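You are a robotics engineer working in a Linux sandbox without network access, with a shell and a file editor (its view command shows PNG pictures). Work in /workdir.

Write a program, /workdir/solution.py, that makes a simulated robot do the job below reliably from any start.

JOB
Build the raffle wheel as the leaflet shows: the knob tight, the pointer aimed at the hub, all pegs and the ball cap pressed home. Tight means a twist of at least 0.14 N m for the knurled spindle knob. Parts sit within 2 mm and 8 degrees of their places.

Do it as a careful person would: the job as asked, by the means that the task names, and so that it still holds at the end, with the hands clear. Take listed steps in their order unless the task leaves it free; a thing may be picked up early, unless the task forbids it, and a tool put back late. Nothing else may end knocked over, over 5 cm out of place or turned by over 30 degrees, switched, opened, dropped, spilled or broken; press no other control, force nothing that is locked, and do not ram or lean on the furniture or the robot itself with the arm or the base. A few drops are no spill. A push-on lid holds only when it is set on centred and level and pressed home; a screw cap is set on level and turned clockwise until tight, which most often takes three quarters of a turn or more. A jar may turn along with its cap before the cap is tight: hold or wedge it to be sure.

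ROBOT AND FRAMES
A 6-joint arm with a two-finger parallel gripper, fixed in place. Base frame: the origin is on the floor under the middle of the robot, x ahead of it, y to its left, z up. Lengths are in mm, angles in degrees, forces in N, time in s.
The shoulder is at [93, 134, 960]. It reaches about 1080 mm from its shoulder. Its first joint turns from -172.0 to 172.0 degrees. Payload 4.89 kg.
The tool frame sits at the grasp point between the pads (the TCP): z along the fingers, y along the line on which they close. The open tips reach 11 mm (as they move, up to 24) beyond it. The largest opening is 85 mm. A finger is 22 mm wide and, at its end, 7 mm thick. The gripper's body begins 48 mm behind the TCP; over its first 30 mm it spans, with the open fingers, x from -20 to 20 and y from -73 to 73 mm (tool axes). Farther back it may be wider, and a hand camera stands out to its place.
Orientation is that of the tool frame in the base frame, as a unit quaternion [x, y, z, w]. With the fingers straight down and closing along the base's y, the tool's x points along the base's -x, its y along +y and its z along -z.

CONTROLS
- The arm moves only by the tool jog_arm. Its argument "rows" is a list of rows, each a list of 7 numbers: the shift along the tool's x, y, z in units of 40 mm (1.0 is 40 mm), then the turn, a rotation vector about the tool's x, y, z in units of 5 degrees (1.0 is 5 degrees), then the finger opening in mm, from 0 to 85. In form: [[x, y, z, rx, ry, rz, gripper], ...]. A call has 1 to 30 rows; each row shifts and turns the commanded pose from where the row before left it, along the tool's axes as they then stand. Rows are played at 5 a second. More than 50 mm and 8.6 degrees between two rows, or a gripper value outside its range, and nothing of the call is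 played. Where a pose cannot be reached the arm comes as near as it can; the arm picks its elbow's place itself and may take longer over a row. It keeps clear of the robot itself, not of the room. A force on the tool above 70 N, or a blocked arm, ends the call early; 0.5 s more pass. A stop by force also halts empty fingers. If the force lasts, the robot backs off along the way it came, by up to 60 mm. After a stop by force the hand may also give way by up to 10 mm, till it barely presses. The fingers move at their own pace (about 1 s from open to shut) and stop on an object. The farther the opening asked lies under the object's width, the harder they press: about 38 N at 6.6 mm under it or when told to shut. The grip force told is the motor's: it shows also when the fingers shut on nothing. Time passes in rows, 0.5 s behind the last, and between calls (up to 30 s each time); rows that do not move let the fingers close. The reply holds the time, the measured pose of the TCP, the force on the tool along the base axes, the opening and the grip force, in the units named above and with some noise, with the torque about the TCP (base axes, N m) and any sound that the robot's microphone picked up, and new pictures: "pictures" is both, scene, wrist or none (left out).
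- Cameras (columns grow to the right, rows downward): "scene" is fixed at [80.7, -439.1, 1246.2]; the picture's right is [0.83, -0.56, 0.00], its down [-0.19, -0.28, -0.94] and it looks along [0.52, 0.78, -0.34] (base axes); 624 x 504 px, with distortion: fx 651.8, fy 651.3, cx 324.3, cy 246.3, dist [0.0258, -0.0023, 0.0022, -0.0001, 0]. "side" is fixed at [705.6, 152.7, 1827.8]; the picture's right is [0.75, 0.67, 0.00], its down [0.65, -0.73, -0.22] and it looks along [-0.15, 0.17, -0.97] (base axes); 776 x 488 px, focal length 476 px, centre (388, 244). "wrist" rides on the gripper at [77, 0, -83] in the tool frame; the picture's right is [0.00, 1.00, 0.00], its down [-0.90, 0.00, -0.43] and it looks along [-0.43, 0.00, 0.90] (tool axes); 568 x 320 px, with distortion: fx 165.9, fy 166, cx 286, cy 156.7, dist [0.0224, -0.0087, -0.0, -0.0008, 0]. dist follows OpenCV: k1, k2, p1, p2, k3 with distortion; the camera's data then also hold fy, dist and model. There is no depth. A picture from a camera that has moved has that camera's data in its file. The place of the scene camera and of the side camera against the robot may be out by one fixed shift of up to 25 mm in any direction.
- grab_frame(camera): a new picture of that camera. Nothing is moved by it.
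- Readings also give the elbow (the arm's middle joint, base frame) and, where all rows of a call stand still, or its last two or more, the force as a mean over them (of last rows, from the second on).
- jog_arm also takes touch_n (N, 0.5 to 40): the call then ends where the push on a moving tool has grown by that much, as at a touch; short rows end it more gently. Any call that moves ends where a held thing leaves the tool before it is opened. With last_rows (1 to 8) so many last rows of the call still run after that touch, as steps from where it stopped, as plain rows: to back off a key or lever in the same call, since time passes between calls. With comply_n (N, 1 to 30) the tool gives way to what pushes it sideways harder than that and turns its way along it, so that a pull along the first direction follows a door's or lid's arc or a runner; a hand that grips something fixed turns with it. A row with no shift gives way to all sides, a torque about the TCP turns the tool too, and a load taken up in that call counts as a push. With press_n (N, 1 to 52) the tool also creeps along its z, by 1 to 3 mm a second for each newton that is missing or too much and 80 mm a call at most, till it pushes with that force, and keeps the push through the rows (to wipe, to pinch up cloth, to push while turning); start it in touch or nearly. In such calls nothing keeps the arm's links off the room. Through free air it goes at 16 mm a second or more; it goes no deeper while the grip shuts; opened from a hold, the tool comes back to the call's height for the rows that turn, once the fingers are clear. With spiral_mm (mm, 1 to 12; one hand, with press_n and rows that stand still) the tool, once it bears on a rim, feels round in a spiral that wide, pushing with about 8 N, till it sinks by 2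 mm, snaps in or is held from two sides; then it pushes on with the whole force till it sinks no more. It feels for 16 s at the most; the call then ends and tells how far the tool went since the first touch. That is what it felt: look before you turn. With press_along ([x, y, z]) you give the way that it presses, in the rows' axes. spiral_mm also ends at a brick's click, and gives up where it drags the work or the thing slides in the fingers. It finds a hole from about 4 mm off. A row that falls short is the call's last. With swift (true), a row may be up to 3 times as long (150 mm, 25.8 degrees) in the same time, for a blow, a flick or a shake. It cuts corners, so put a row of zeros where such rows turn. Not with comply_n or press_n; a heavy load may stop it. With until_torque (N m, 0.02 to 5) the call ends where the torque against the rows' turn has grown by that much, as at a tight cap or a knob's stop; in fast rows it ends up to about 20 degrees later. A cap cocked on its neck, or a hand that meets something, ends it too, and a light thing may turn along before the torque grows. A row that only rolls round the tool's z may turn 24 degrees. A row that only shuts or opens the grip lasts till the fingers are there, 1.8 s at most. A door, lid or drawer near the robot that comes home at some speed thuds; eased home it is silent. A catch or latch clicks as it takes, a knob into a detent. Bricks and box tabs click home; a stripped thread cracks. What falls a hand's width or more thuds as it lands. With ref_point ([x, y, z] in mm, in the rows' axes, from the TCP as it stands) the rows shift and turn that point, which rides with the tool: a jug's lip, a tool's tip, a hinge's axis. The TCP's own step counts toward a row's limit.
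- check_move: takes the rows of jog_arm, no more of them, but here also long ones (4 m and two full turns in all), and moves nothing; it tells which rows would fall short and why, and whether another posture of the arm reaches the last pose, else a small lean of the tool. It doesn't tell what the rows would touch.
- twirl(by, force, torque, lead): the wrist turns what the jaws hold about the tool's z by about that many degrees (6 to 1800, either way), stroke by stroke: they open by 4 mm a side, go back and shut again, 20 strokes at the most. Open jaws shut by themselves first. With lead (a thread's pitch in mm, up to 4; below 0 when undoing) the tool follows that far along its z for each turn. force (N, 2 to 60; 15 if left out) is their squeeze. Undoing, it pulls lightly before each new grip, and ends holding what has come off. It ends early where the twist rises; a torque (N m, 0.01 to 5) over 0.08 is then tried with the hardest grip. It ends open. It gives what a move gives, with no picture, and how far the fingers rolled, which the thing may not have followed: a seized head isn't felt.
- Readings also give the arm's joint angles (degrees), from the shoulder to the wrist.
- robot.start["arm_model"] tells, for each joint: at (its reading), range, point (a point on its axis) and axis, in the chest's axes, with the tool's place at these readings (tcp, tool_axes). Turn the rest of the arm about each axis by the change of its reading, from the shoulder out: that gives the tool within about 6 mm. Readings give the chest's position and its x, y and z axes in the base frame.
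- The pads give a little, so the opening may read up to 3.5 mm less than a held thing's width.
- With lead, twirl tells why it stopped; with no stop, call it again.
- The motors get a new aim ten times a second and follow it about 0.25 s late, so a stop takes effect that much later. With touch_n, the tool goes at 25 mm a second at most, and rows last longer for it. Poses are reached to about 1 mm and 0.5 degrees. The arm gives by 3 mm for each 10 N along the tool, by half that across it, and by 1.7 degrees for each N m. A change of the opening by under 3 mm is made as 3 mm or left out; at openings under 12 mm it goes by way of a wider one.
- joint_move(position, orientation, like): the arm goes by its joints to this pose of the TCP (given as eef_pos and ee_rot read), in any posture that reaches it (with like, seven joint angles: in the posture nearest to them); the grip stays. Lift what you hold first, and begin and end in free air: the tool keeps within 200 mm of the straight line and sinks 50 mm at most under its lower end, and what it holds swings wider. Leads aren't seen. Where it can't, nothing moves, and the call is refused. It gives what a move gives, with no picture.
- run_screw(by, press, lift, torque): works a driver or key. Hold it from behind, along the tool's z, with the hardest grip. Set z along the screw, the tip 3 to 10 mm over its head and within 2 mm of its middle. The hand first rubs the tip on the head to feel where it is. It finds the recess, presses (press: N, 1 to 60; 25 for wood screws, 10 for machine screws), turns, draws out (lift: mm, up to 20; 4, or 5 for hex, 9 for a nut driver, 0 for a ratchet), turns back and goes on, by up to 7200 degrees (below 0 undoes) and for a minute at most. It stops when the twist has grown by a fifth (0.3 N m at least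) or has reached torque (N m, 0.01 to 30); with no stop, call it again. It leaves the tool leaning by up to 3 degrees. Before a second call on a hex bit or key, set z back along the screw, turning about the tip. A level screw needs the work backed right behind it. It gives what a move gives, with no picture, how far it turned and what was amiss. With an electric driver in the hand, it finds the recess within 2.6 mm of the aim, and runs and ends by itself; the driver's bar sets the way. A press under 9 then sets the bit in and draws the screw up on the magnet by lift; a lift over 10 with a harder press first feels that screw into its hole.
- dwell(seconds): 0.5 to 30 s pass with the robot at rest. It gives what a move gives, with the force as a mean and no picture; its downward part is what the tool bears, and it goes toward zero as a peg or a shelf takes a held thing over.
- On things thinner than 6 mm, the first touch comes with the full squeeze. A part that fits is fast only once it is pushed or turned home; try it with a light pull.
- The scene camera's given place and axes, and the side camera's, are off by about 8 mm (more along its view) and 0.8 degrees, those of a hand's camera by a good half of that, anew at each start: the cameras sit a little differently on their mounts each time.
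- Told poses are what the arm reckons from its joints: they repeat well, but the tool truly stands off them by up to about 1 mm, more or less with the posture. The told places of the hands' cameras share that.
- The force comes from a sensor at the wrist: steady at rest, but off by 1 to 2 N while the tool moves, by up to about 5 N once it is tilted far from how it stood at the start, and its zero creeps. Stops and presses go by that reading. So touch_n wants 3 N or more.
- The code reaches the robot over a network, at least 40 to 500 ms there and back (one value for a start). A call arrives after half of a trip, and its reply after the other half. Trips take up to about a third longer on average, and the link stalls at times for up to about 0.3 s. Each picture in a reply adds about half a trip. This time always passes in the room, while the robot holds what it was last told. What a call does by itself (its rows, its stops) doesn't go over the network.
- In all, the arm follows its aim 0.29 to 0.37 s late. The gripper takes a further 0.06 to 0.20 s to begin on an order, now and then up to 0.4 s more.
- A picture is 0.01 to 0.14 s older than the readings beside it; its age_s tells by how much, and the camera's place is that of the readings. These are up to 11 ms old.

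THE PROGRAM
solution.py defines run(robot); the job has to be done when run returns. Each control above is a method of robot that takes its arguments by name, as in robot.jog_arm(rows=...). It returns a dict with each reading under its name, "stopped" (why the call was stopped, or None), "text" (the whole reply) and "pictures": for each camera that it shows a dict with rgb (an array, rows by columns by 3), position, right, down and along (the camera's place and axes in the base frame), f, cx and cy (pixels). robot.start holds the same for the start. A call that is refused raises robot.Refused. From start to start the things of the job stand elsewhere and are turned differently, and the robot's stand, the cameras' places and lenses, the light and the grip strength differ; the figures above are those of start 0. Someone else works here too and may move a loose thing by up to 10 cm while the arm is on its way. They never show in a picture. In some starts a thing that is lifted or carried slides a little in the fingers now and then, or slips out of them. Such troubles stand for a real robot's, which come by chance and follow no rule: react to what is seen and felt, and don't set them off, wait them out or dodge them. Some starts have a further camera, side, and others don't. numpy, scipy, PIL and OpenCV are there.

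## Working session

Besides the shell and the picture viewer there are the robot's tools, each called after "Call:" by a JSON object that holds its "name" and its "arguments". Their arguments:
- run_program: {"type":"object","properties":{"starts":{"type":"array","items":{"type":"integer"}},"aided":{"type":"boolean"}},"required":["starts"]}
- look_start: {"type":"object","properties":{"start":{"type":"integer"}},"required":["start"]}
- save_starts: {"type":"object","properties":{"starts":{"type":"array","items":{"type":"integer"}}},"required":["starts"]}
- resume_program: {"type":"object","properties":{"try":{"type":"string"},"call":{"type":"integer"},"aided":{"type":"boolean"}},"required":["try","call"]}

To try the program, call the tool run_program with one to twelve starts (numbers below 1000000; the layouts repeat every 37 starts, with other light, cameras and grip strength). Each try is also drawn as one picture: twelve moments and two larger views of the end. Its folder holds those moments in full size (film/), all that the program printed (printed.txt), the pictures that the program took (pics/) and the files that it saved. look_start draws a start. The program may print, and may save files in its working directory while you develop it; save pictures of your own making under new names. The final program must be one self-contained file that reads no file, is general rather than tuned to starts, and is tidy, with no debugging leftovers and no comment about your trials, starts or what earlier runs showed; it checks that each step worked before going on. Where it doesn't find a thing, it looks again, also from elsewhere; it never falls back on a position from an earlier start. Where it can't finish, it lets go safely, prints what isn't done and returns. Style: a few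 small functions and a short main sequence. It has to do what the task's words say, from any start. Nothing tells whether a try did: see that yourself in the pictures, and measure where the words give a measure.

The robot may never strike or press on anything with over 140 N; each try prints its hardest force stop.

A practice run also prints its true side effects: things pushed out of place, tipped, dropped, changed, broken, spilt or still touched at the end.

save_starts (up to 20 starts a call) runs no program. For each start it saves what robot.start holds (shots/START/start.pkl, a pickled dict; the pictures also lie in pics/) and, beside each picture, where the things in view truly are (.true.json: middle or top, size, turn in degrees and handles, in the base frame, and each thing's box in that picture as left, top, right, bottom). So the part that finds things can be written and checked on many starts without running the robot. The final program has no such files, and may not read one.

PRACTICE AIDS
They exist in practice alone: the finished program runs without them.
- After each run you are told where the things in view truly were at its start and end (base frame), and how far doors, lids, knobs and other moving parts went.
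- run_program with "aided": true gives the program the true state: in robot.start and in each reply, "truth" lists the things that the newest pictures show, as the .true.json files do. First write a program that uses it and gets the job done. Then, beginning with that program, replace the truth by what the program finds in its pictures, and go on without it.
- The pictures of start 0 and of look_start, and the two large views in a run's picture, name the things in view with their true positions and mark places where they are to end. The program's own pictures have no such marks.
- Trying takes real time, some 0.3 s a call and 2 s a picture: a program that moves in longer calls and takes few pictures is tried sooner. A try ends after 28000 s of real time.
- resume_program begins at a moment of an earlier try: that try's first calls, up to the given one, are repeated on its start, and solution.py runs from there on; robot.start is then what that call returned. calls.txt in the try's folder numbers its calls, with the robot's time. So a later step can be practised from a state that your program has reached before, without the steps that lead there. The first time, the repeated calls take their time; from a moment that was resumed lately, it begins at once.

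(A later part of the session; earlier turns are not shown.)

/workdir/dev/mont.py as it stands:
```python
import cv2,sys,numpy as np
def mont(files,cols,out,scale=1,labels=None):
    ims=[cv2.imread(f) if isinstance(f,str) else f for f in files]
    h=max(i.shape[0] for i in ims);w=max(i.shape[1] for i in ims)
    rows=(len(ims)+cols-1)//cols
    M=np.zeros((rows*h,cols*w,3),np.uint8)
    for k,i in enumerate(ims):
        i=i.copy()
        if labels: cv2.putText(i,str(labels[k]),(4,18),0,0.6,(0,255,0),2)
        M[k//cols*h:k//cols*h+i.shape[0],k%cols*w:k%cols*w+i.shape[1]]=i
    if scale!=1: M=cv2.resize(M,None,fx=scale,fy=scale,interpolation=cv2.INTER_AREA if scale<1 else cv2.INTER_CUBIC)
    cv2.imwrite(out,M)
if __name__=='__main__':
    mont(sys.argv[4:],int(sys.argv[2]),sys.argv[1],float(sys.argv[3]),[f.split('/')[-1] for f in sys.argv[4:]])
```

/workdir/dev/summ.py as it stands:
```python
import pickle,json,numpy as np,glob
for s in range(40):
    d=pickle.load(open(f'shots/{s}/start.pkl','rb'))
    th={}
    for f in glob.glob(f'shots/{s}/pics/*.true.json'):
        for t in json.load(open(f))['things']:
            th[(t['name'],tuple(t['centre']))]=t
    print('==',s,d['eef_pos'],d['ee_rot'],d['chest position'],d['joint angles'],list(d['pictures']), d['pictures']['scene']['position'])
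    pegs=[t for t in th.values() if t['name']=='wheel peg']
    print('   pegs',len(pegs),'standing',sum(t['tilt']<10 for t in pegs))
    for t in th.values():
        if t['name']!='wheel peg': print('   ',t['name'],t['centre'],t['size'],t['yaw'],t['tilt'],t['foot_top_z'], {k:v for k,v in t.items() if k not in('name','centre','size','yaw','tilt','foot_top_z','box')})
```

View /workdir/dev/m1.png

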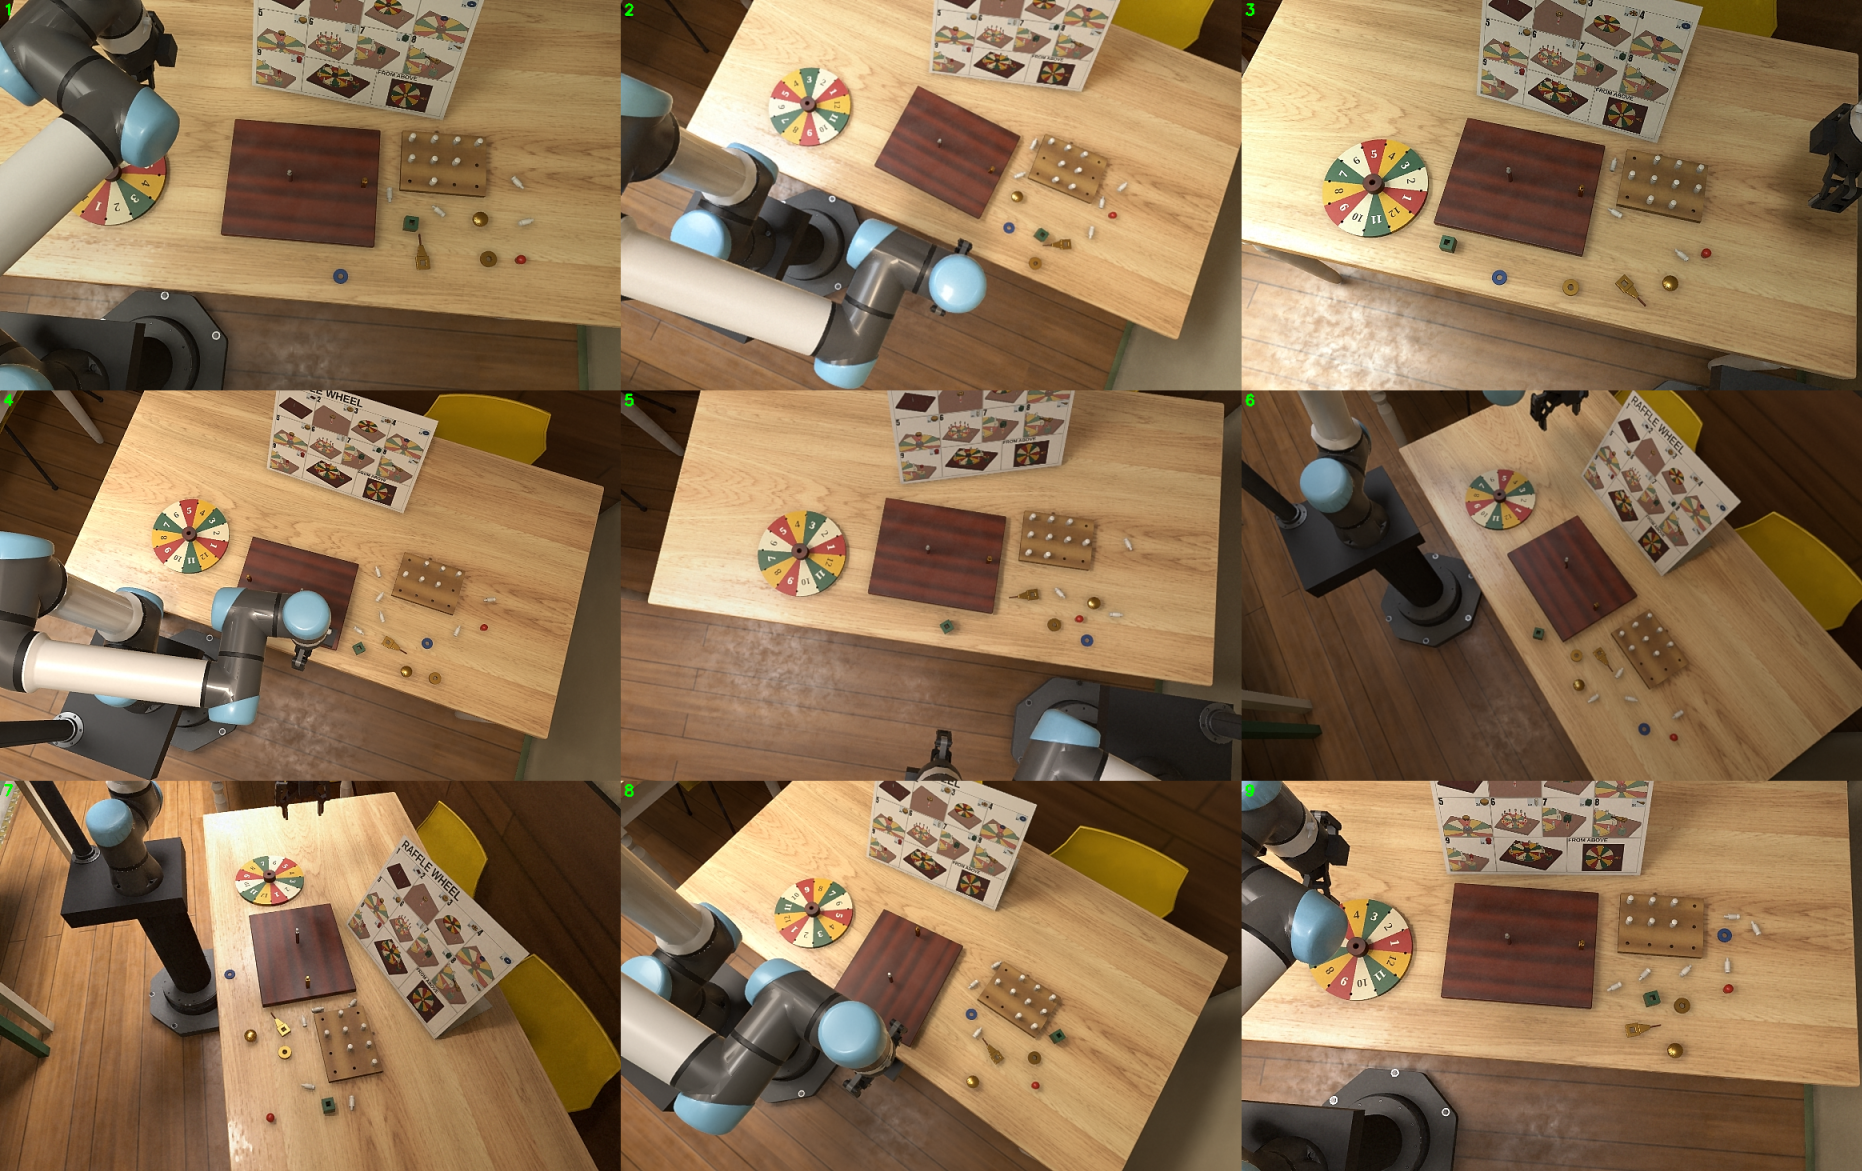

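View /workdir/dev/m2.png

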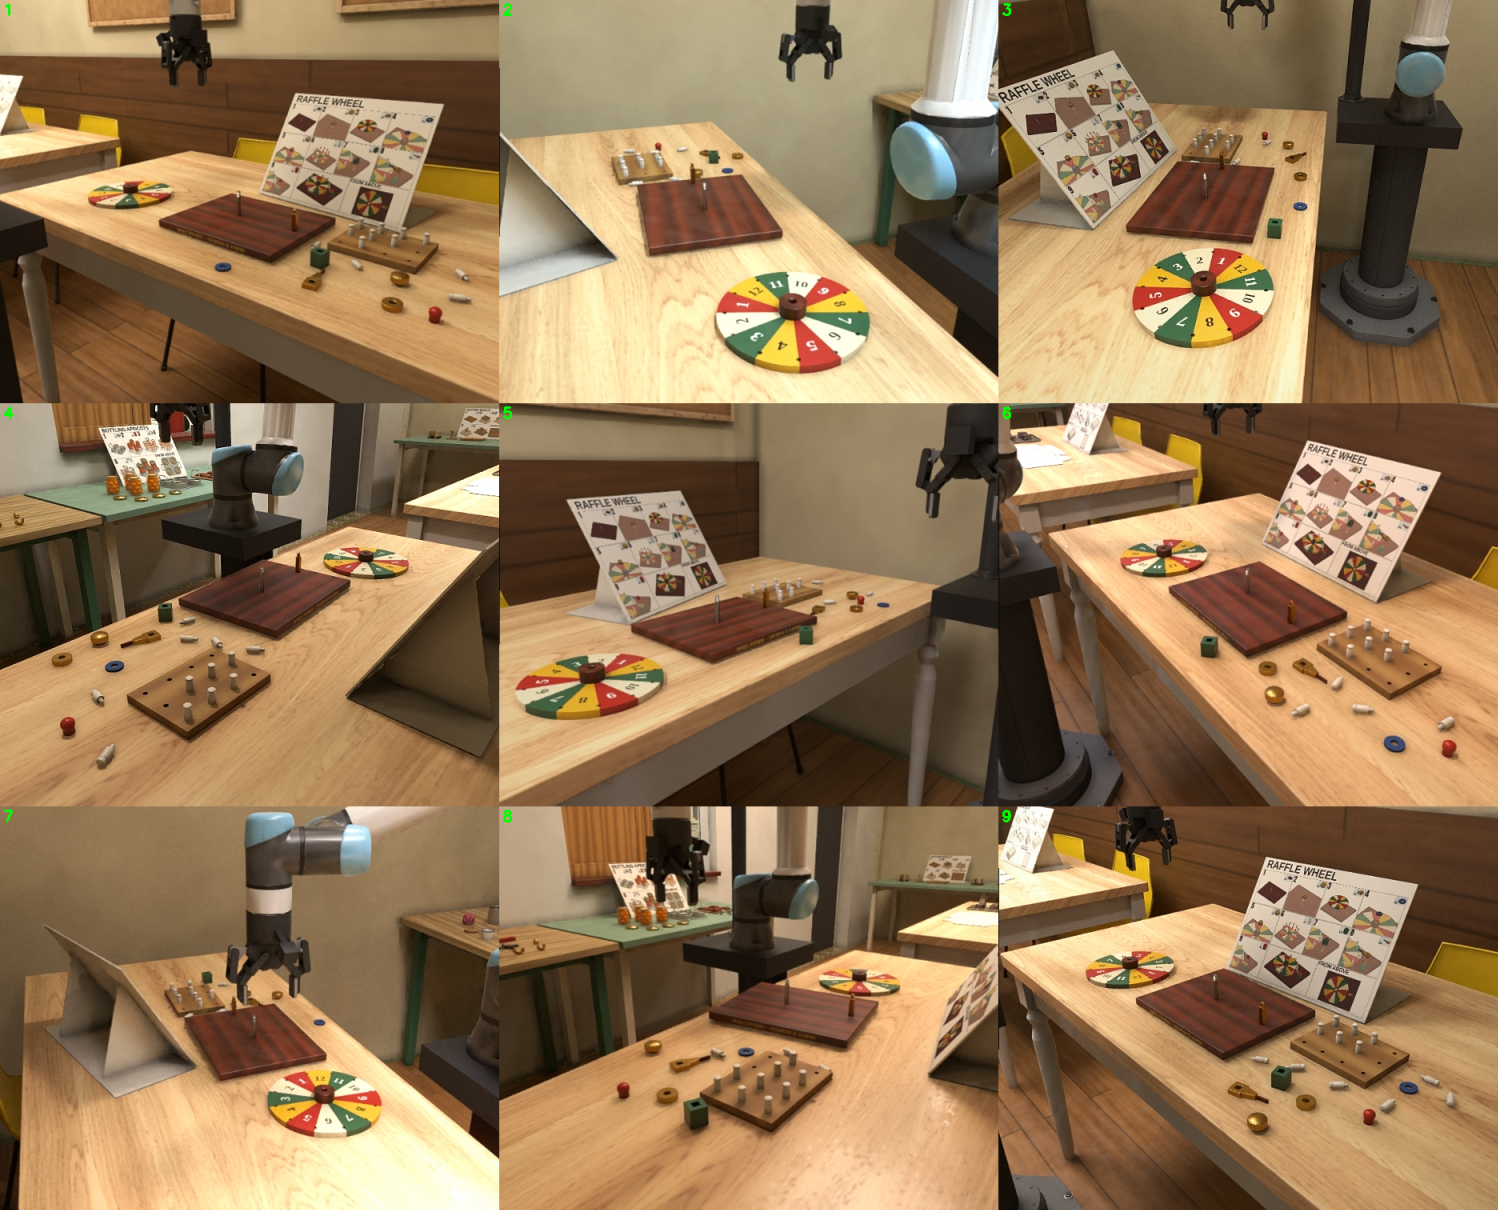

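```bash
cd /workdir; python3 dev/summ.py | sed -n '145,400p' | grep -v -E "washer|knob|pillar|collar" ; python3 - <<'E'
import sys; sys.path.insert(0,'dev')
from mont import mont
mont([f'shots/{s}/pics/000_side.png' for s in range(10,25)],4,'dev/m1.png',0.62,list(range(10,25)))
mont([f'shots/{s}/pics/000_side.png' for s in range(25,40)],4,'dev/m2.png',0.62,list(range(25,40)))
E
```

```text
== 16 [548.5, -278.0, 1066.4] [0.0, 1.0, 0.0, 0.0] [-0.0, -0.1, 960.2] [-43.4, 8.2, 0.0, 92.4, 100.6, 90.0, -43.5] ['scene', 'wrist', 'side'] [-225.6  654.4 1145.9]
   pegs 9 standing 5
    raffle wheel base [559.0, 205.0, 790.0] [310.0, 250.0, 80.0] -45.0 0 [750.0, 830.0] {}
    number wheel [292.0, 416.0, 766.0] [220.0, 220.0, 32.0] -35.0 0 [750.0, 782.0] {}
    brass pointer [720.0, -73.0, 755.0] [49.0, 26.0, 10.0] -42.0 0 [750.0, 760.0] {}
== 17 [451.4, 336.0, 995.8] [0.0, 1.0, 0.001, -0.001] [-0.1, 0.1, 959.8] [25.6, 4.6, 0.0, 107.2, 111.8, 89.9, 25.6] ['scene', 'wrist', 'side'] [-383.5  523.5 1116.8]
   pegs 9 standing 5
    raffle wheel base [563.0, 179.0, 790.0] [310.0, 250.0, 80.0] -49.0 0 [750.0, 830.0] {}
    number wheel [267.0, 413.0, 766.0] [220.0, 220.0, 32.0] -39.0 0 [750.0, 782.0] {}
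    brass pointer [736.0, -131.0, 755.0] [49.0, 26.0, 10.0] 27.0 0 [750.0, 760.0] {}
== 18 [605.9, 47.3, 1096.2] [0.0, 1.0, 0.0, -0.001] [0.1, 0.0, 960.0] [-9.2, 5.7, 0.0, 90.8, 96.4, 90.0, -9.2] ['scene', 'wrist', 'side'] [-478.3  732.6 1246. ]
   pegs 9 standing 4
    raffle wheel base [390.0, 471.0, 790.0] [310.0, 250.0, 80.0] 0.0 0 [750.0, 830.0] {}
    number wheel [2.0, 450.0, 766.0] [220.0, 220.0, 32.0] -59.0 0 [750.0, 782.0] {}
    brass pointer [752.0, 397.0, 755.0] [49.0, 26.0, 10.0] 180.0 0 [750.0, 760.0] {}
== 19 [582.3, -5.3, 1101.0] [0.001, 1.0, 0.0, 0.0] [-0.2, 0.0, 960.0] [-15.4, 2.0, 0.0, 94.1, 96.1, 90.0, -15.4] ['scene', 'wrist', 'side'] [1077.3 1021.4 1071.2]
   pegs 9 standing 4
    raffle wheel base [450.0, 440.0, 790.0] [310.0, 250.0, 80.0] 0.0 0 [750.0, 830.0] {}
    number wheel [88.0, 383.0, 766.0] [220.0, 220.0, 32.0] 58.0 0 [750.0, 782.0] {}
    brass pointer [666.0, 285.0, 755.0] [49.0, 26.0, 10.0] 4.0 0 [750.0, 760.0] {}
== 20 [544.7, 131.9, 1090.0] [0.0, 1.0, 0.0, 0.0] [-0.0, -0.1, 960.2] [-0.2, -0.6, 0.0, 98.3, 97.8, 90.0, -0.2] ['scene', 'wrist', 'side'] [1008.7  954.6 1218.5]
   pegs 9 standing 7
    raffle wheel base [367.0, 430.0, 790.0] [310.0, 250.0, 80.0] -4.0 0 [750.0, 830.0] {}
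    number wheel [12.0, 417.0, 766.0] [220.0, 220.0, 32.0] 85.0 0 [750.0, 782.0] {}
    brass pointer [671.0, 349.0, 755.0] [49.0, 26.0, 10.0] 72.0 0 [750.0, 760.0] {}
== 21 [615.7, -105.1, 1060.1] [0.0, 1.0, 0.0, 0.0] [0.0, -0.1, 960.0] [-24.4, 8.8, 0.0, 92.6, 101.5, 90.0, -24.4] ['scene', 'wrist', 'side'] [ -29.3 -232.1 1262.4]
   pegs 9 standing 7
    raffle wheel base [832.0, 26.0, 790.0] [310.0, 250.0, 80.0] -132.0 0 [750.0, 830.0] {}
    number wheel [1058.0, 264.0, 766.0] [220.0, 220.0, 32.0] -19.0 0 [750.0, 782.0] {}
    brass pointer [554.0, -110.0, 755.0] [49.0, 26.0, 10.0] -163.0 0 [750.0, 760.0] {}
== 22 [335.1, 420.7, 997.7] [0.0, 1.0, 0.0, 0.0] [0.1, -0.1, 960.0] [41.4, 2.7, 0.0, 109.0, 111.7, 90.0, 41.4] ['scene', 'wrist', 'side'] [1056.  1006.2 1274.2]
   pegs 9 standing 6
    raffle wheel base [459.0, 433.0, 790.0] [310.0, 250.0, 80.0] -1.0 0 [750.0, 830.0] {}
    number wheel [123.0, 385.0, 766.0] [220.0, 220.0, 32.0] 32.0 0 [750.0, 782.0] {}
    brass pointer [785.0, 325.0, 755.0] [49.0, 26.0, 10.0] -151.0 0 [750.0, 760.0] {}
== 23 [614.1, -59.3, 1004.0] [0.0, 1.0, 0.0, 0.0] [-0.1, -0.1, 960.0] [-20.0, 9.8, 0.0, 100.0, 109.8, 90.0, -20.0] ['scene', 'wrist', 'side'] [1160.8 -194.7 1315.2]
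   pegs 9 standing 7
    raffle wheel base [400.0, 440.0, 790.0] [310.0, 250.0, 80.0] 0.0 0 [750.0, 830.0] {}
    number wheel [58.0, 410.0, 766.0] [220.0, 220.0, 32.0] 25.0 0 [750.0, 782.0] {}
    brass pointer [652.0, 315.0, 755.0] [49.0, 26.0, 10.0] -24.0 0 [750.0, 760.0] {}
== 24 [188.3, 616.1, 1075.4] [0.0, 1.0, 0.0, 0.0] [-0.1, -0.0, 960.0] [66.0, 17.2, 0.0, 79.9, 97.1, 90.0, 65.9] ['scene', 'wrist', 'side'] [1149.  -124.1 1120.2]
   pegs 9 standing 7
    raffle wheel base [402.0, 448.0, 790.0] [310.0, 250.0, 80.0] -179.0 0 [750.0, 830.0] {}
    number wheel [75.0, 500.0, 766.0] [220.0, 220.0, 32.0] 29.0 0 [750.0, 782.0] {}
    brass pointer [608.0, 429.0, 755.0] [49.0, 26.0, 10.0] -29.0 0 [750.0, 760.0] {}
== 25 [124.8, 606.4, 1001.6] [0.0, 1.0, 0.0, 0.0] [0.0, 0.0, 960.0] [71.2, 16.8, 0.0, 91.5, 108.3, 90.0, 71.2] ['scene', 'wrist', 'side'] [1052.7 -134.9 1248.8]
   pegs 9 standing 5
    raffle wheel base [350.0, 440.0, 790.0] [310.0, 250.0, 80.0] 0.0 0 [750.0, 830.0] {}
    number wheel [-10.0, 406.0, 766.0] [220.0, 220.0, 32.0] -114.0 0 [750.0, 782.0] {}
    brass pointer [667.0, 363.0, 755.0] [49.0, 26.0, 10.0] -12.0 0 [750.0, 760.0] {}
== 26 [326.6, 281.3, 1050.6] [0.0, 1.0, 0.0, 0.0] [0.1, 0.1, 960.0] [26.3, -16.6, 0.0, 117.6, 101.0, 89.9, 26.3] ['scene', 'wrist', 'side'] [1176.3   32.4 1158.7]
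   pegs 9 standing 5
    raffle wheel base [382.0, 457.0, 790.0] [310.0, 250.0, 80.0] -175.0 0 [750.0, 830.0] {}
    number wheel [29.0, 507.0, 766.0] [220.0, 220.0, 32.0] -122.0 0 [750.0, 782.0] {}
    brass pointer [698.0, 419.0, 755.0] [49.0, 26.0, 10.0] -20.0 0 [750.0, 760.0] {}
== 27 [550.1, 108.1, 1030.4] [0.0, 1.0, 0.0, 0.0] [0.3, 0.2, 960.0] [-3.1, 1.1, 0.0, 105.6, 106.7, 90.0, -3.1] ['scene', 'wrist', 'side'] [ 527.4 -515.3 1114.9]
   pegs 9 standing 6
    raffle wheel base [384.0, 458.0, 790.0] [310.0, 250.0, 80.0] -48.0 0 [750.0, 830.0] {}
    number wheel [108.0, 757.0, 766.0] [220.0, 220.0, 32.0] -31.0 0 [750.0, 782.0] {}
    brass pointer [603.0, 200.0, 755.0] [49.0, 26.0, 10.0] -46.0 0 [750.0, 760.0] {}
== 28 [567.9, 206.6, 1051.8] [0.0, 1.0, 0.0, 0.0] [0.2, -0.1, 960.1] [8.0, 6.7, 0.0, 96.3, 103.0, 90.0, 8.0] ['scene', 'wrist', 'side'] [ 773.2 -772.3 1305.8]
   pegs 9 standing 3
    raffle wheel base [596.0, 197.0, 790.0] [310.0, 250.0, 80.0] -47.0 0 [750.0, 830.0] {}
    number wheel [366.0, 420.0, 766.0] [220.0, 220.0, 32.0] -43.0 0 [750.0, 782.0] {}
    brass pointer [756.0, -107.0, 755.0] [49.0, 26.0, 10.0] 165.0 0 [750.0, 760.0] {}
== 29 [265.3, 437.2, 1026.5] [0.0, 1.0, 0.001, 0.001] [-0.1, 0.3, 960.2] [48.8, -1.4, 0.0, 108.7, 107.4, 90.0, 48.8] ['scene', 'wrist', 'side'] [1165.2 1010.1 1126.3]
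   pegs 9 standing 4
    raffle wheel base [501.0, 431.0, 790.0] [310.0, 250.0, 80.0] -2.0 0 [750.0, 830.0] {}
    number wheel [148.0, 364.0, 766.0] [220.0, 220.0, 32.0] -77.0 0 [750.0, 782.0] {}
    brass pointer [810.0, 363.0, 755.0] [49.0, 26.0, 10.0] 16.0 0 [750.0, 760.0] {}
== 30 [329.8, 451.1, 1017.9] [0.0, 1.0, 0.0, -0.001] [0.0, 0.0, 959.9] [44.4, 4.9, 0.0, 103.4, 108.2, 90.0, 44.3] ['scene', 'wrist', 'side'] [ 948.1 -255.4 1212.6]
   pegs 9 standing 6
    raffle wheel base [350.0, 540.0, 790.0] [310.0, 250.0, 80.0] 0.0 0 [750.0, 830.0] {}
    number wheel [-22.0, 547.0, 766.0] [220.0, 220.0, 32.0] -90.0 0 [750.0, 782.0] {}
    brass pointer [692.0, 481.0, 755.0] [49.0, 26.0, 10.0] 98.0 0 [750.0, 760.0] {}
== 31 [403.8, 339.5, 1097.0] [0.0, 1.0, 0.0, 0.0] [0.0, -0.0, 960.0] [28.5, -3.4, 0.0, 100.0, 96.6, 90.0, 28.5] ['scene', 'wrist', 'side'] [1123.4  -13.2 1296.6]
   pegs 9 standing 7
    raffle wheel base [339.0, 337.0, 790.0] [310.0, 250.0, 80.0] 178.0 0 [750.0, 830.0] {}
    number wheel [-73.0, 373.0, 766.0] [220.0, 220.0, 32.0] 103.0 0 [750.0, 782.0] {}
    brass pointer [675.0, 391.0, 755.0] [49.0, 26.0, 10.0] 166.0 0 [750.0, 760.0] {}
== 32 [487.6, -129.4, 1089.6] [0.0, 1.0, 0.0, 0.0] [0.1, -0.1, 960.1] [-34.3, -8.5, 0.0, 105.6, 97.1, 90.0, -34.3] ['scene', 'wrist', 'side'] [ 804.8  773.9 1217.7]
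   pegs 9 standing 5
    raffle wheel base [700.0, -134.0, 790.0] [310.0, 250.0, 80.0] -135.0 0 [750.0, 830.0] {}
    number wheel [927.0, 151.0, 766.0] [220.0, 220.0, 32.0] -148.0 0 [750.0, 782.0] {}
    brass pointer [486.0, -225.0, 755.0] [49.0, 26.0, 10.0] 84.0 0 [750.0, 760.0] {}
== 33 [610.8, 113.2, 1082.0] [0.0, 1.0, 0.0, 0.0] [-0.2, 0.1, 960.1] [-2.2, 7.9, 0.0, 90.5, 98.3, 90.0, -2.2] ['scene', 'wrist', 'side'] [ 192.7  674.8 1163. ]
   pegs 9 standing 7
    raffle wheel base [621.0, -139.0, 790.0] [310.0, 250.0, 80.0] 179.0 0 [750.0, 830.0] {}
    number wheel [643.0, 178.0, 766.0] [220.0, 220.0, 32.0] -109.0 0 [750.0, 782.0] {}
    brass pointer [625.0, -384.0, 755.0] [49.0, 26.0, 10.0] -113.0 0 [750.0, 760.0] {}
== 34 [549.6, 108.0, 1052.3] [0.0, 1.0, 0.0, 0.0] [-0.0, -0.1, 959.9] [-3.0, 0.3, 0.0, 103.1, 103.4, 90.0, -3.0] ['scene', 'wrist', 'side'] [1174.2   21.5 1249.8]
   pegs 9 standing 5
    raffle wheel base [400.0, 490.0, 790.0] [310.0, 250.0, 80.0] 0.0 0 [750.0, 830.0] {}
    number wheel [42.0, 456.0, 766.0] [220.0, 220.0, 32.0] 33.0 0 [750.0, 782.0] {}
    brass pointer [633.0, 331.0, 755.0] [49.0, 26.0, 10.0] 90.0 0 [750.0, 760.0] {}
== 35 [492.2, 392.6, 1009.2] [0.0, 1.0, 0.0, 0.0] [0.1, 0.0, 960.0] [29.0, 13.1, 0.0, 95.2, 108.2, 90.0, 29.0] ['scene', 'wrist', 'side'] [1248.3 -252.5 1133.2]
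   pegs 9 standing 4
    raffle wheel base [500.0, 440.0, 790.0] [310.0, 250.0, 80.0] 0.0 0 [750.0, 830.0] {}
    number wheel [114.0, 378.0, 766.0] [220.0, 220.0, 32.0] 105.0 0 [750.0, 782.0] {}
    brass pointer [848.0, 355.0, 755.0] [49.0, 26.0, 10.0] 37.0 0 [750.0, 760.0] {}
== 36 [398.7, 427.4, 1038.1] [0.0, 1.0, 0.0, 0.0] [-0.1, -0.1, 960.0] [37.4, 6.8, 0.0, 98.3, 105.1, 90.0, 37.4] ['scene', 'wrist', 'side'] [1037.3 -255.2 1207.7]
   pegs 9 standing 6
    raffle wheel base [359.0, 389.0, 790.0] [310.0, 250.0, 80.0] -164.0 0 [750.0, 830.0] {}
    number wheel [14.0, 426.0, 766.0] [220.0, 220.0, 32.0] -172.0 0 [750.0, 782.0] {}
    brass pointer [635.0, 358.0, 755.0] [49.0, 26.0, 10.0] -28.0 0 [750.0, 760.0] {}
== 37 [536.8, 160.3, 1020.2] [0.0, 1.0, 0.001, -0.001] [0.0, -0.0, 960.1] [3.1, 1.7, 0.0, 106.5, 108.1, 89.9, 3.1] ['scene', 'wrist', 'side'] [  18.3 -365.3 1283. ]
   pegs 9 standing 4
    raffle wheel base [429.0, 404.0, 790.0] [310.0, 250.0, 80.0] -6.0 0 [750.0, 830.0] {}
    number wheel [89.0, 437.0, 766.0] [220.0, 220.0, 32.0] 177.0 0 [750.0, 782.0] {}
    brass pointer [719.0, 363.0, 755.0] [49.0, 26.0, 10.0] -122.0 0 [750.0, 760.0] {}
== 38 [322.7, 345.0, 1011.5] [0.001, 1.0, 0.0, 0.0] [-0.0, -0.0, 959.9] [34.7, -7.9, 0.0, 116.9, 109.0, 90.0, 34.8] ['scene', 'wrist', 'side'] [1249.1   83.7 1297.2]
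   pegs 9 standing 5
    raffle wheel base [450.0, 440.0, 790.0] [310.0, 250.0, 80.0] 0.0 0 [750.0, 830.0] {}
    number wheel [54.0, 427.0, 766.0] [220.0, 220.0, 32.0] -103.0 0 [750.0, 782.0] {}
    brass pointer [703.0, 304.0, 755.0] [49.0, 26.0, 10.0] -81.0 0 [750.0, 760.0] {}
== 39 [348.9, 486.0, 1028.2] [0.0, 1.0, 0.0, 0.0] [0.3, -0.1, 960.0] [45.6, 9.8, 0.0, 96.2, 106.1, 89.9, 45.5] ['scene', 'wrist', 'side'] [1249.4   46.7 1244.8]
   pegs 9 standing 5
    raffle wheel base [429.0, 423.0, 790.0] [310.0, 250.0, 80.0] -4.0 0 [750.0, 830.0] {}
    number wheel [37.0, 395.0, 766.0] [220.0, 220.0, 32.0] 55.0 0 [750.0, 782.0] {}
    brass pointer [794.0, 310.0, 755.0] [49.0, 26.0, 10.0] 26.0 0 [750.0, 760.0] {}
```

View /workdir/dev/m1.png

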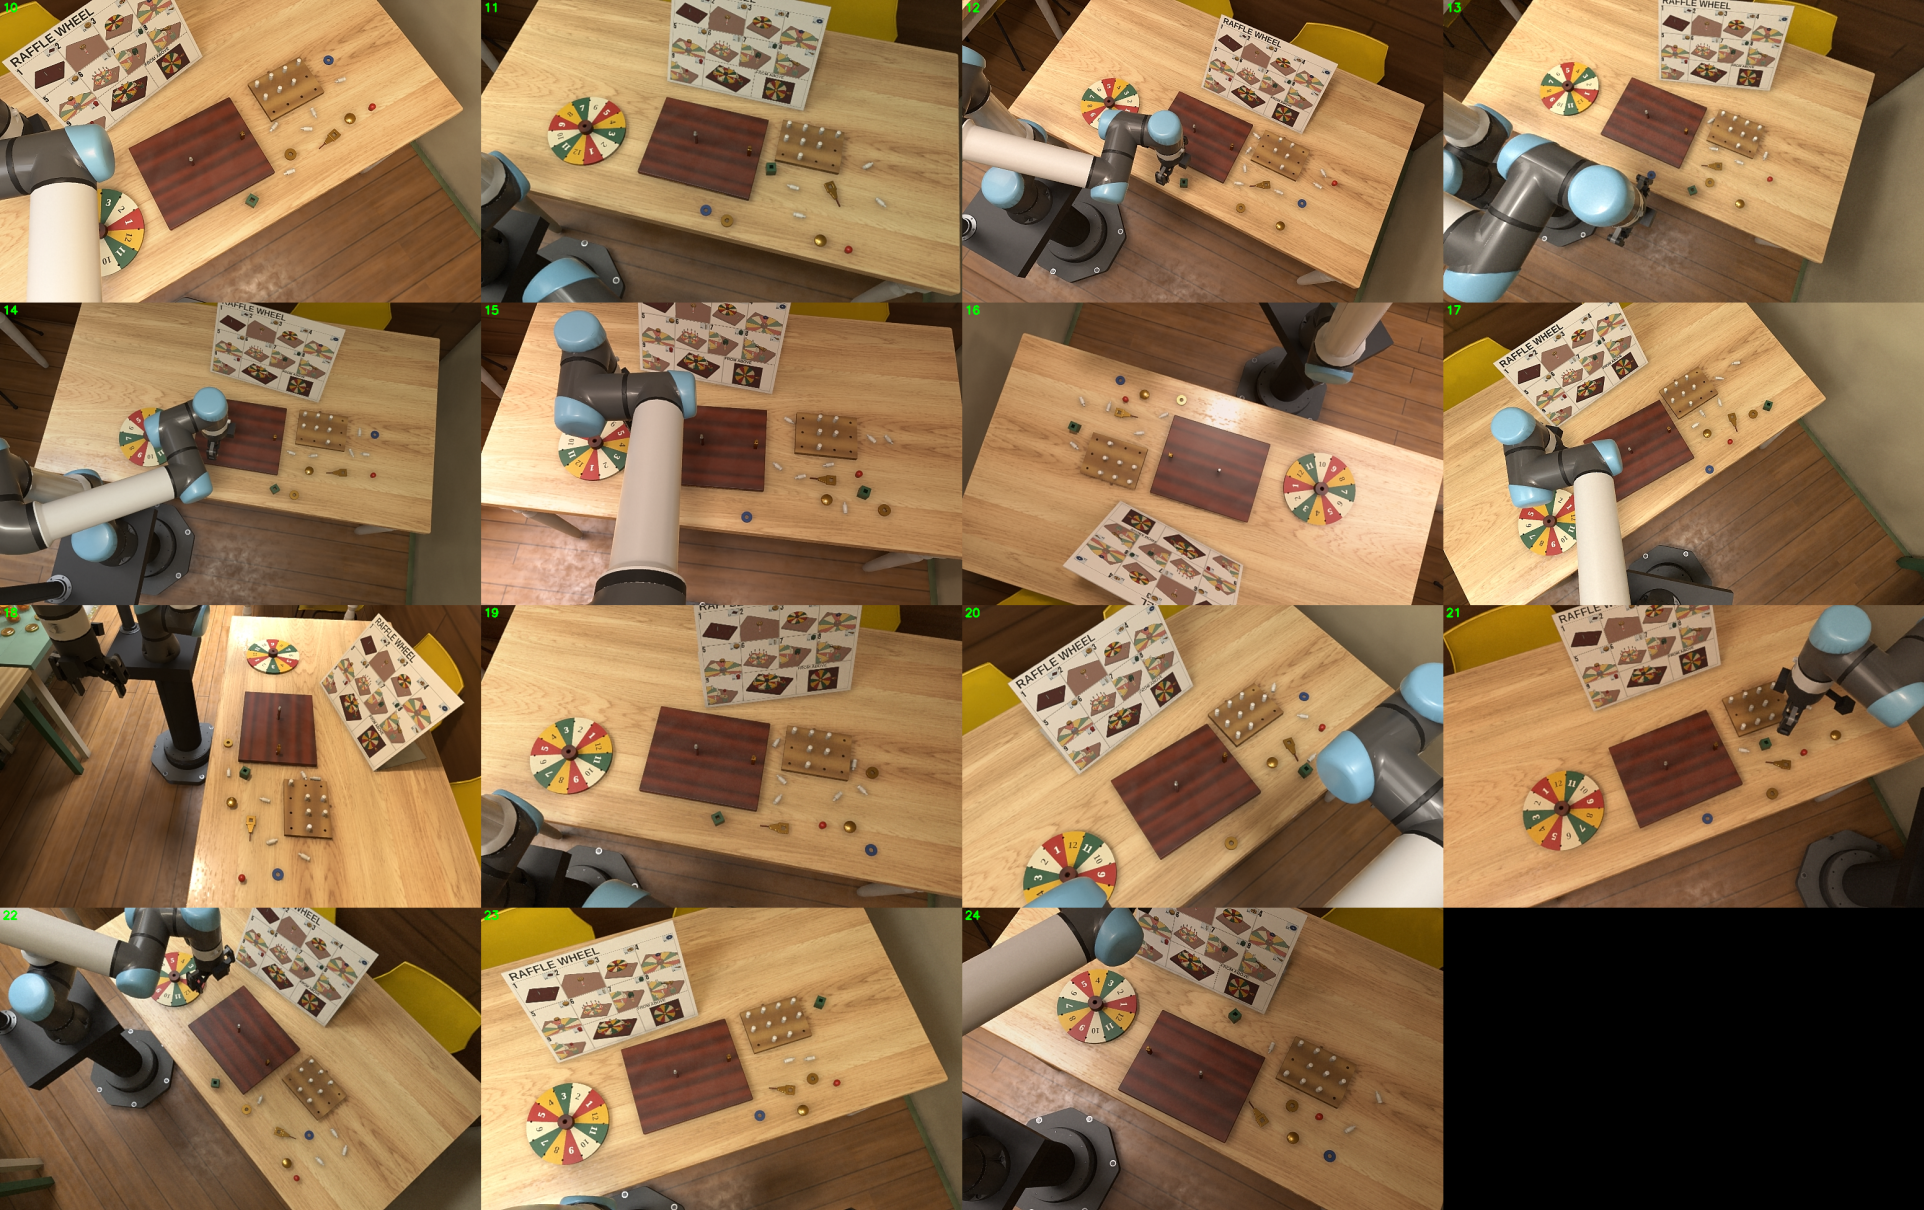

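View /workdir/dev/m2.png

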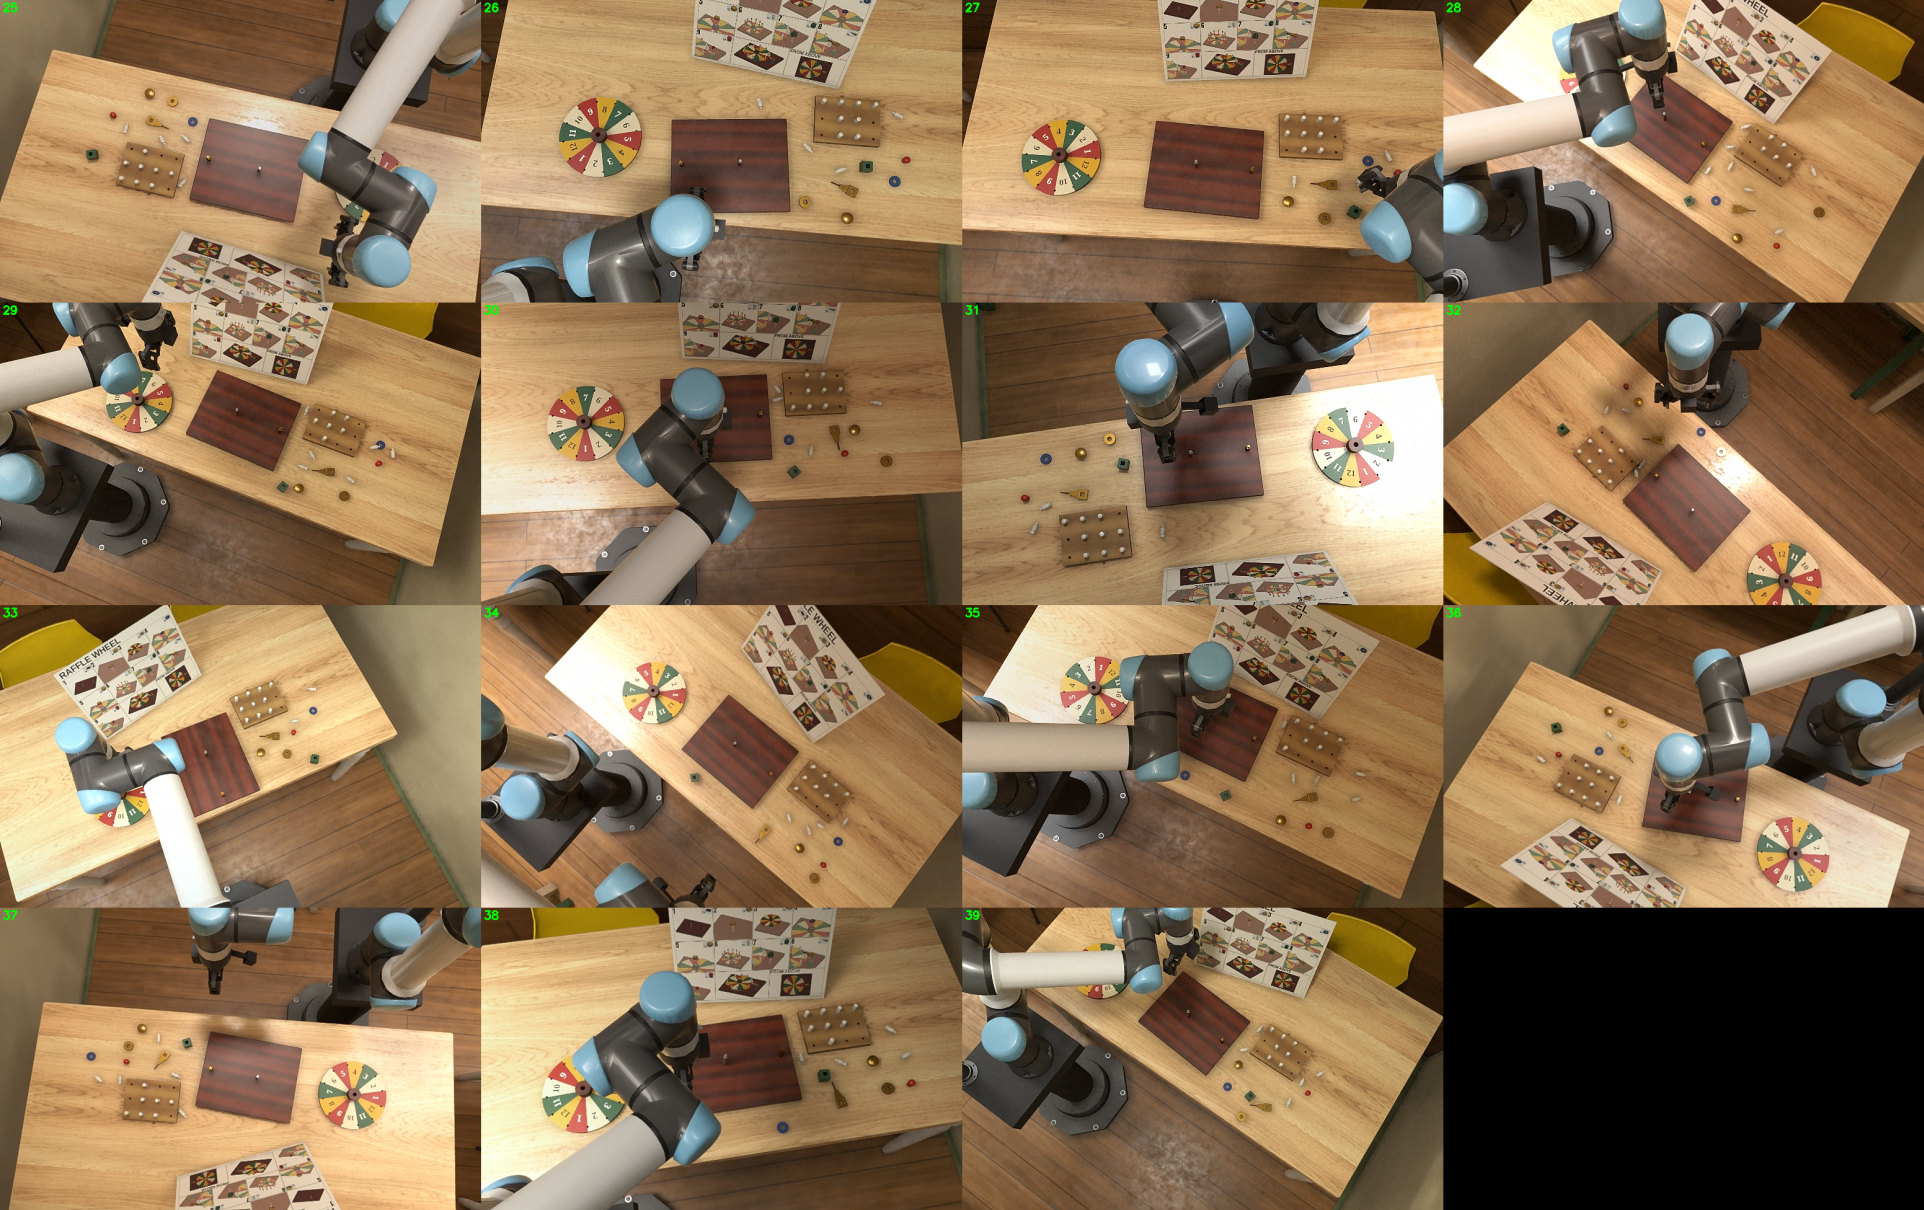

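Call:
{"name": "look_start", "arguments": {"start": 9}}

```text
time_s: 0.0
eef_pos: [158.3, 513.8, 1022.4]
ee_rot: [0.0, 1.0, -0.001, -0.004]
force: [0.0, 0.0, 0.0]
ft_torque: [0.0, 0.0, 0.0]
width: 85.1
gripper_force: 0.1
joint angles: [64.2, 4.4, 0.0, 103.2, 107.3, 89.6, 64.2]
elbow: [67.9, 31.9, 1384.0]
chest position: [0.0, 0.2, 960.1]
chest axes: [[1.0, -0.0004, 0.0], [0.0004, 1.0, 0.0], [0.0, 0.0, 1.0]]
pictures: runs/003_start9/pics/000_scene.png, runs/003_start9/pics/000_wrist.png, runs/003_start9/pics/000_side.png
```

```bash
cd /workdir; python3 - <<'E'
import cv2
im=cv2.imread('shots/9/pics/000_scene.png'); print(im.shape)
cv2.imwrite('dev/a.png',cv2.resize(im[50:270,280:530],None,fx=5,fy=5,interpolation=cv2.INTER_CUBIC))
E
ls runs runs/*
```

```text
(504, 624, 3)
runs:
003_start9

runs/003_start9:
pics
```

View /workdir/dev/a.png

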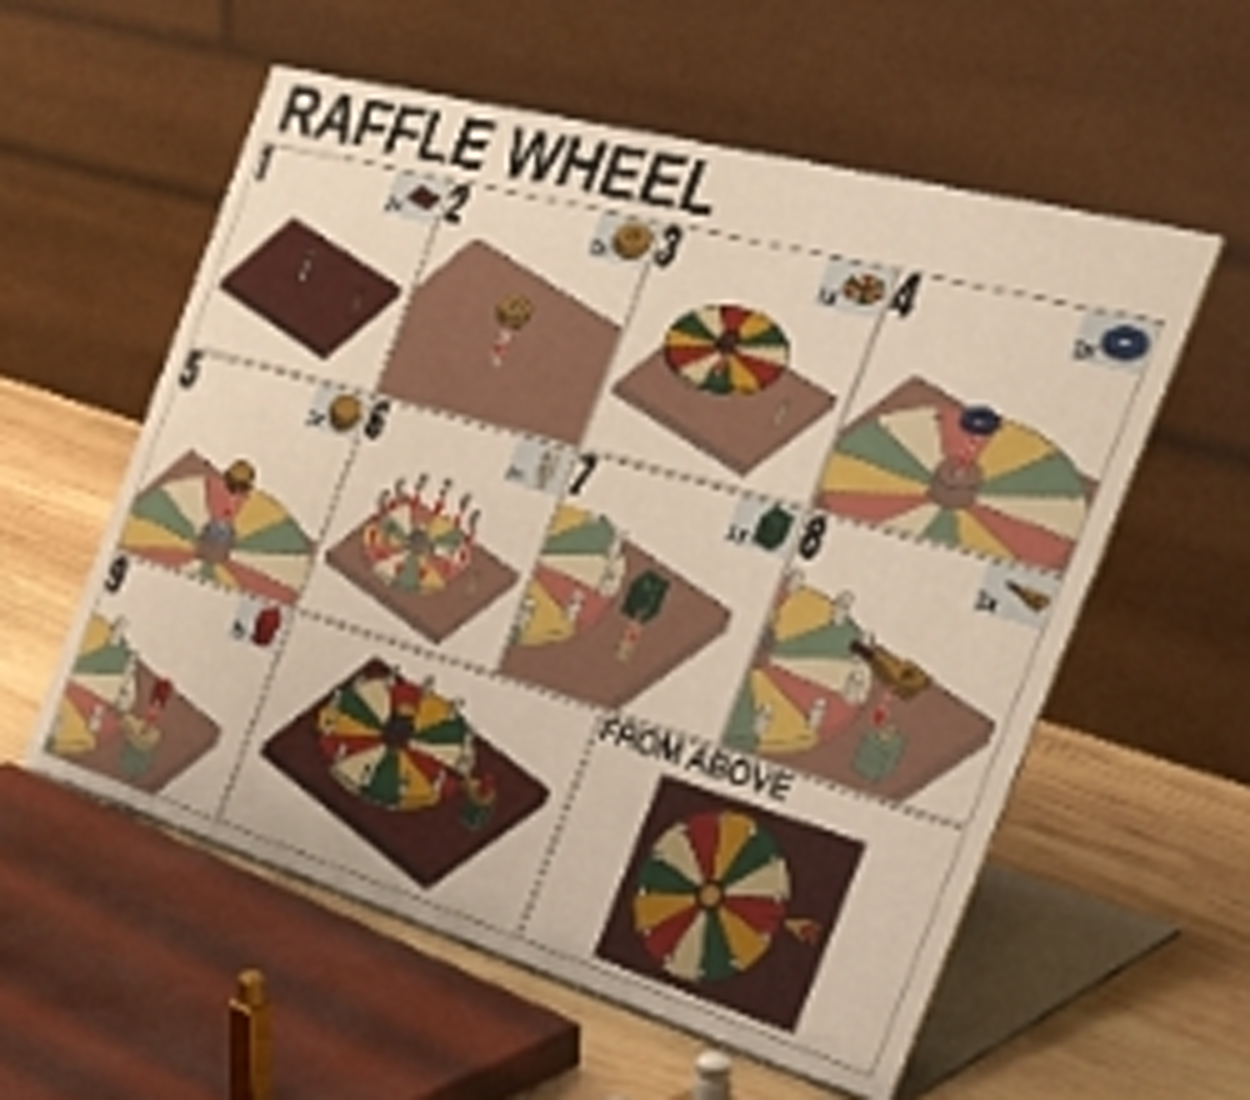

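View /workdir/runs/003_start9/pics/000_side.png

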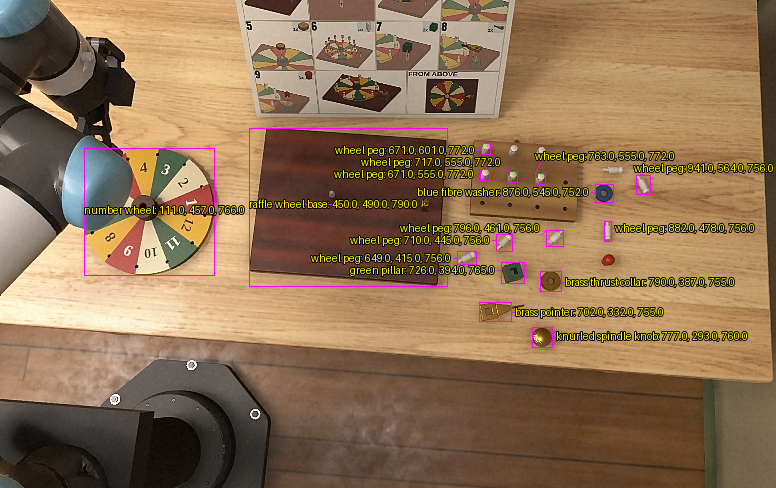

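```bash
cd /workdir; cat > dev/lib0.py <<'E'
import numpy as np, pickle, time, os
from scipy.spatial.transform import Rotation as Rot
UP=np.array([0,0,1.])
def unit(v):
    v=np.asarray(v,float); return v/np.linalg.norm(v)
def turn(axis,deg): return Rot.from_rotvec(unit(axis)*np.radians(deg)).as_matrix()
def down(yaw): return turn(UP,yaw)@np.diag([-1.,1,-1])
def pitched(yaw,pitch):
    "tool leaning; pitch>0: fingers point along heading yaw (away from the camera side)"
    return down(yaw)@turn([0,1,0],-pitch)
class Arm:
    def __init__(s,robot):
        s.r=robot; s.log=[]; s.take(robot.start); s.grip=min(85.,robot.start['width'])
    def take(s,rep):
        s.last=rep
        s.p=np.array(rep['eef_pos'],float); s.R=Rot.from_quat(rep['ee_rot']).as_matrix()
        return rep
    def rows(s,p,R,step=45,ang=8,p0=None,R0=None):
        p0=s.p if p0 is None else p0; R0=s.R if R0 is None else R0
        rv=Rot.from_matrix(R0.T@R).as_rotvec(degrees=True); d=np.asarray(p)-p0
        n=int(max(1,np.ceil(np.linalg.norm(d)/step),np.ceil(np.linalg.norm(rv)/ang)))
        out=[]
        for i in range(n):
            Ri=R0@Rot.from_rotvec(rv*i/n,degrees=True).as_matrix()
            out.append([*(Ri.T@d/n/40),*(rv/n/5),s.grip])
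        return out
    def jog(s,rows,**k):
        rows=[[float(x) for x in r] for r in rows]
        return s.take(s.r.jog_arm(rows=rows,**k))
    def move(s,p,R=None,step=45,ang=8,**k):
        R=s.R if R is None else R
        rows=s.rows(p,R,step,ang)
        while rows:
            rep=s.jog(rows[:30],**k); rows=rows[30:]
            if rep['stopped']: print('STOP',rep['stopped']); break
        return rep
    def still(s,n=2,**k): return s.jog([[0]*6+[s.grip]]*n,**k)
    def fingers(s,w,n=1):
        s.grip=w; return s.still(n)
    def show(s,tag):
        r=s.last; print(tag,'t',r['time_s'],r['eef_pos'],r['ee_rot'],'F',r['force'],'T',r['ft_torque'],'w',r['width'],r['gripper_force'],r['stopped'],{k:v for k,v in r.items() if k not in ('time_s','eef_pos','ee_rot','force','ft_torque','width','gripper_force','stopped','text','pictures','joint angles','elbow','chest position','chest axes','truth','arm_model')})
    def shot(s,tag,cam='wrist'):
        rep=s.r.grab_frame(camera=cam)
        s.log.append((tag,rep,{k:v for k,v in s.last.items() if k!='pictures'})); return rep
    def save(s): pickle.dump(s.log,open('log.pkl','wb'))
    def look(s,target,R,dist,tag):
        cam=np.array([77,0,-83.]); al=unit([-0.43,0,0.9])
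        s.move(np.asarray(target)-R@(cam+al*dist),R); s.still(1); s.show(tag); return s.shot(tag)
def things(rep,name): return [t for t in rep['truth'] if t['name']==name]
E
cat > dev/e1.py <<'E'
def run(robot):
    print(os.getcwd(), os.listdir('.'))
    print(robot.start.keys()); print(robot.start['truth'])
    a=Arm(robot)
    try:
        t=time.time()
        a.move([400,450,1020],down(60)); print(a.last['text']); print(a.last.keys(), time.time()-t)
        for i in range(3): a.still(1); a.show('still')
        t=time.time();r=a.shot('over'); print(r['text'],r.keys(),time.time()-t); print({k:v for k,v in r['pictures']['wrist'].items() if k!='rgb'})
        print(robot.check_move(rows=[[-20,0,0,0,0,0,85]]))
        a.look([111,457,770],down(80),200,'wheel')
        a.look([111,457,770],down(80),150,'wheel')
        a.move([111,457,900]); 
        a.look([425,490,800],down(45),170,'spindle')
        a.look([580,490,800],down(45),170,'post')
        a.move([700,450,900]); 
        for n,p in dict(rack=[740,555,770],pillar=[726,394,770],collar=[790,387,765],pointer=[702,332,760],knob=[777,293,765],ball=[880,430,765],washer=[876,545,760],peg=[796,461,765]).items():
            r=a.look(p,down(25),140,n); print([(t['name'],t['centre'],t['size']) for t in r['truth']] if isinstance(r['truth'],list) else r['truth'])
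    finally:
        a.save()
E
cat dev/lib0.py dev/e1.py > solution.py
```

```text
(no output)
```

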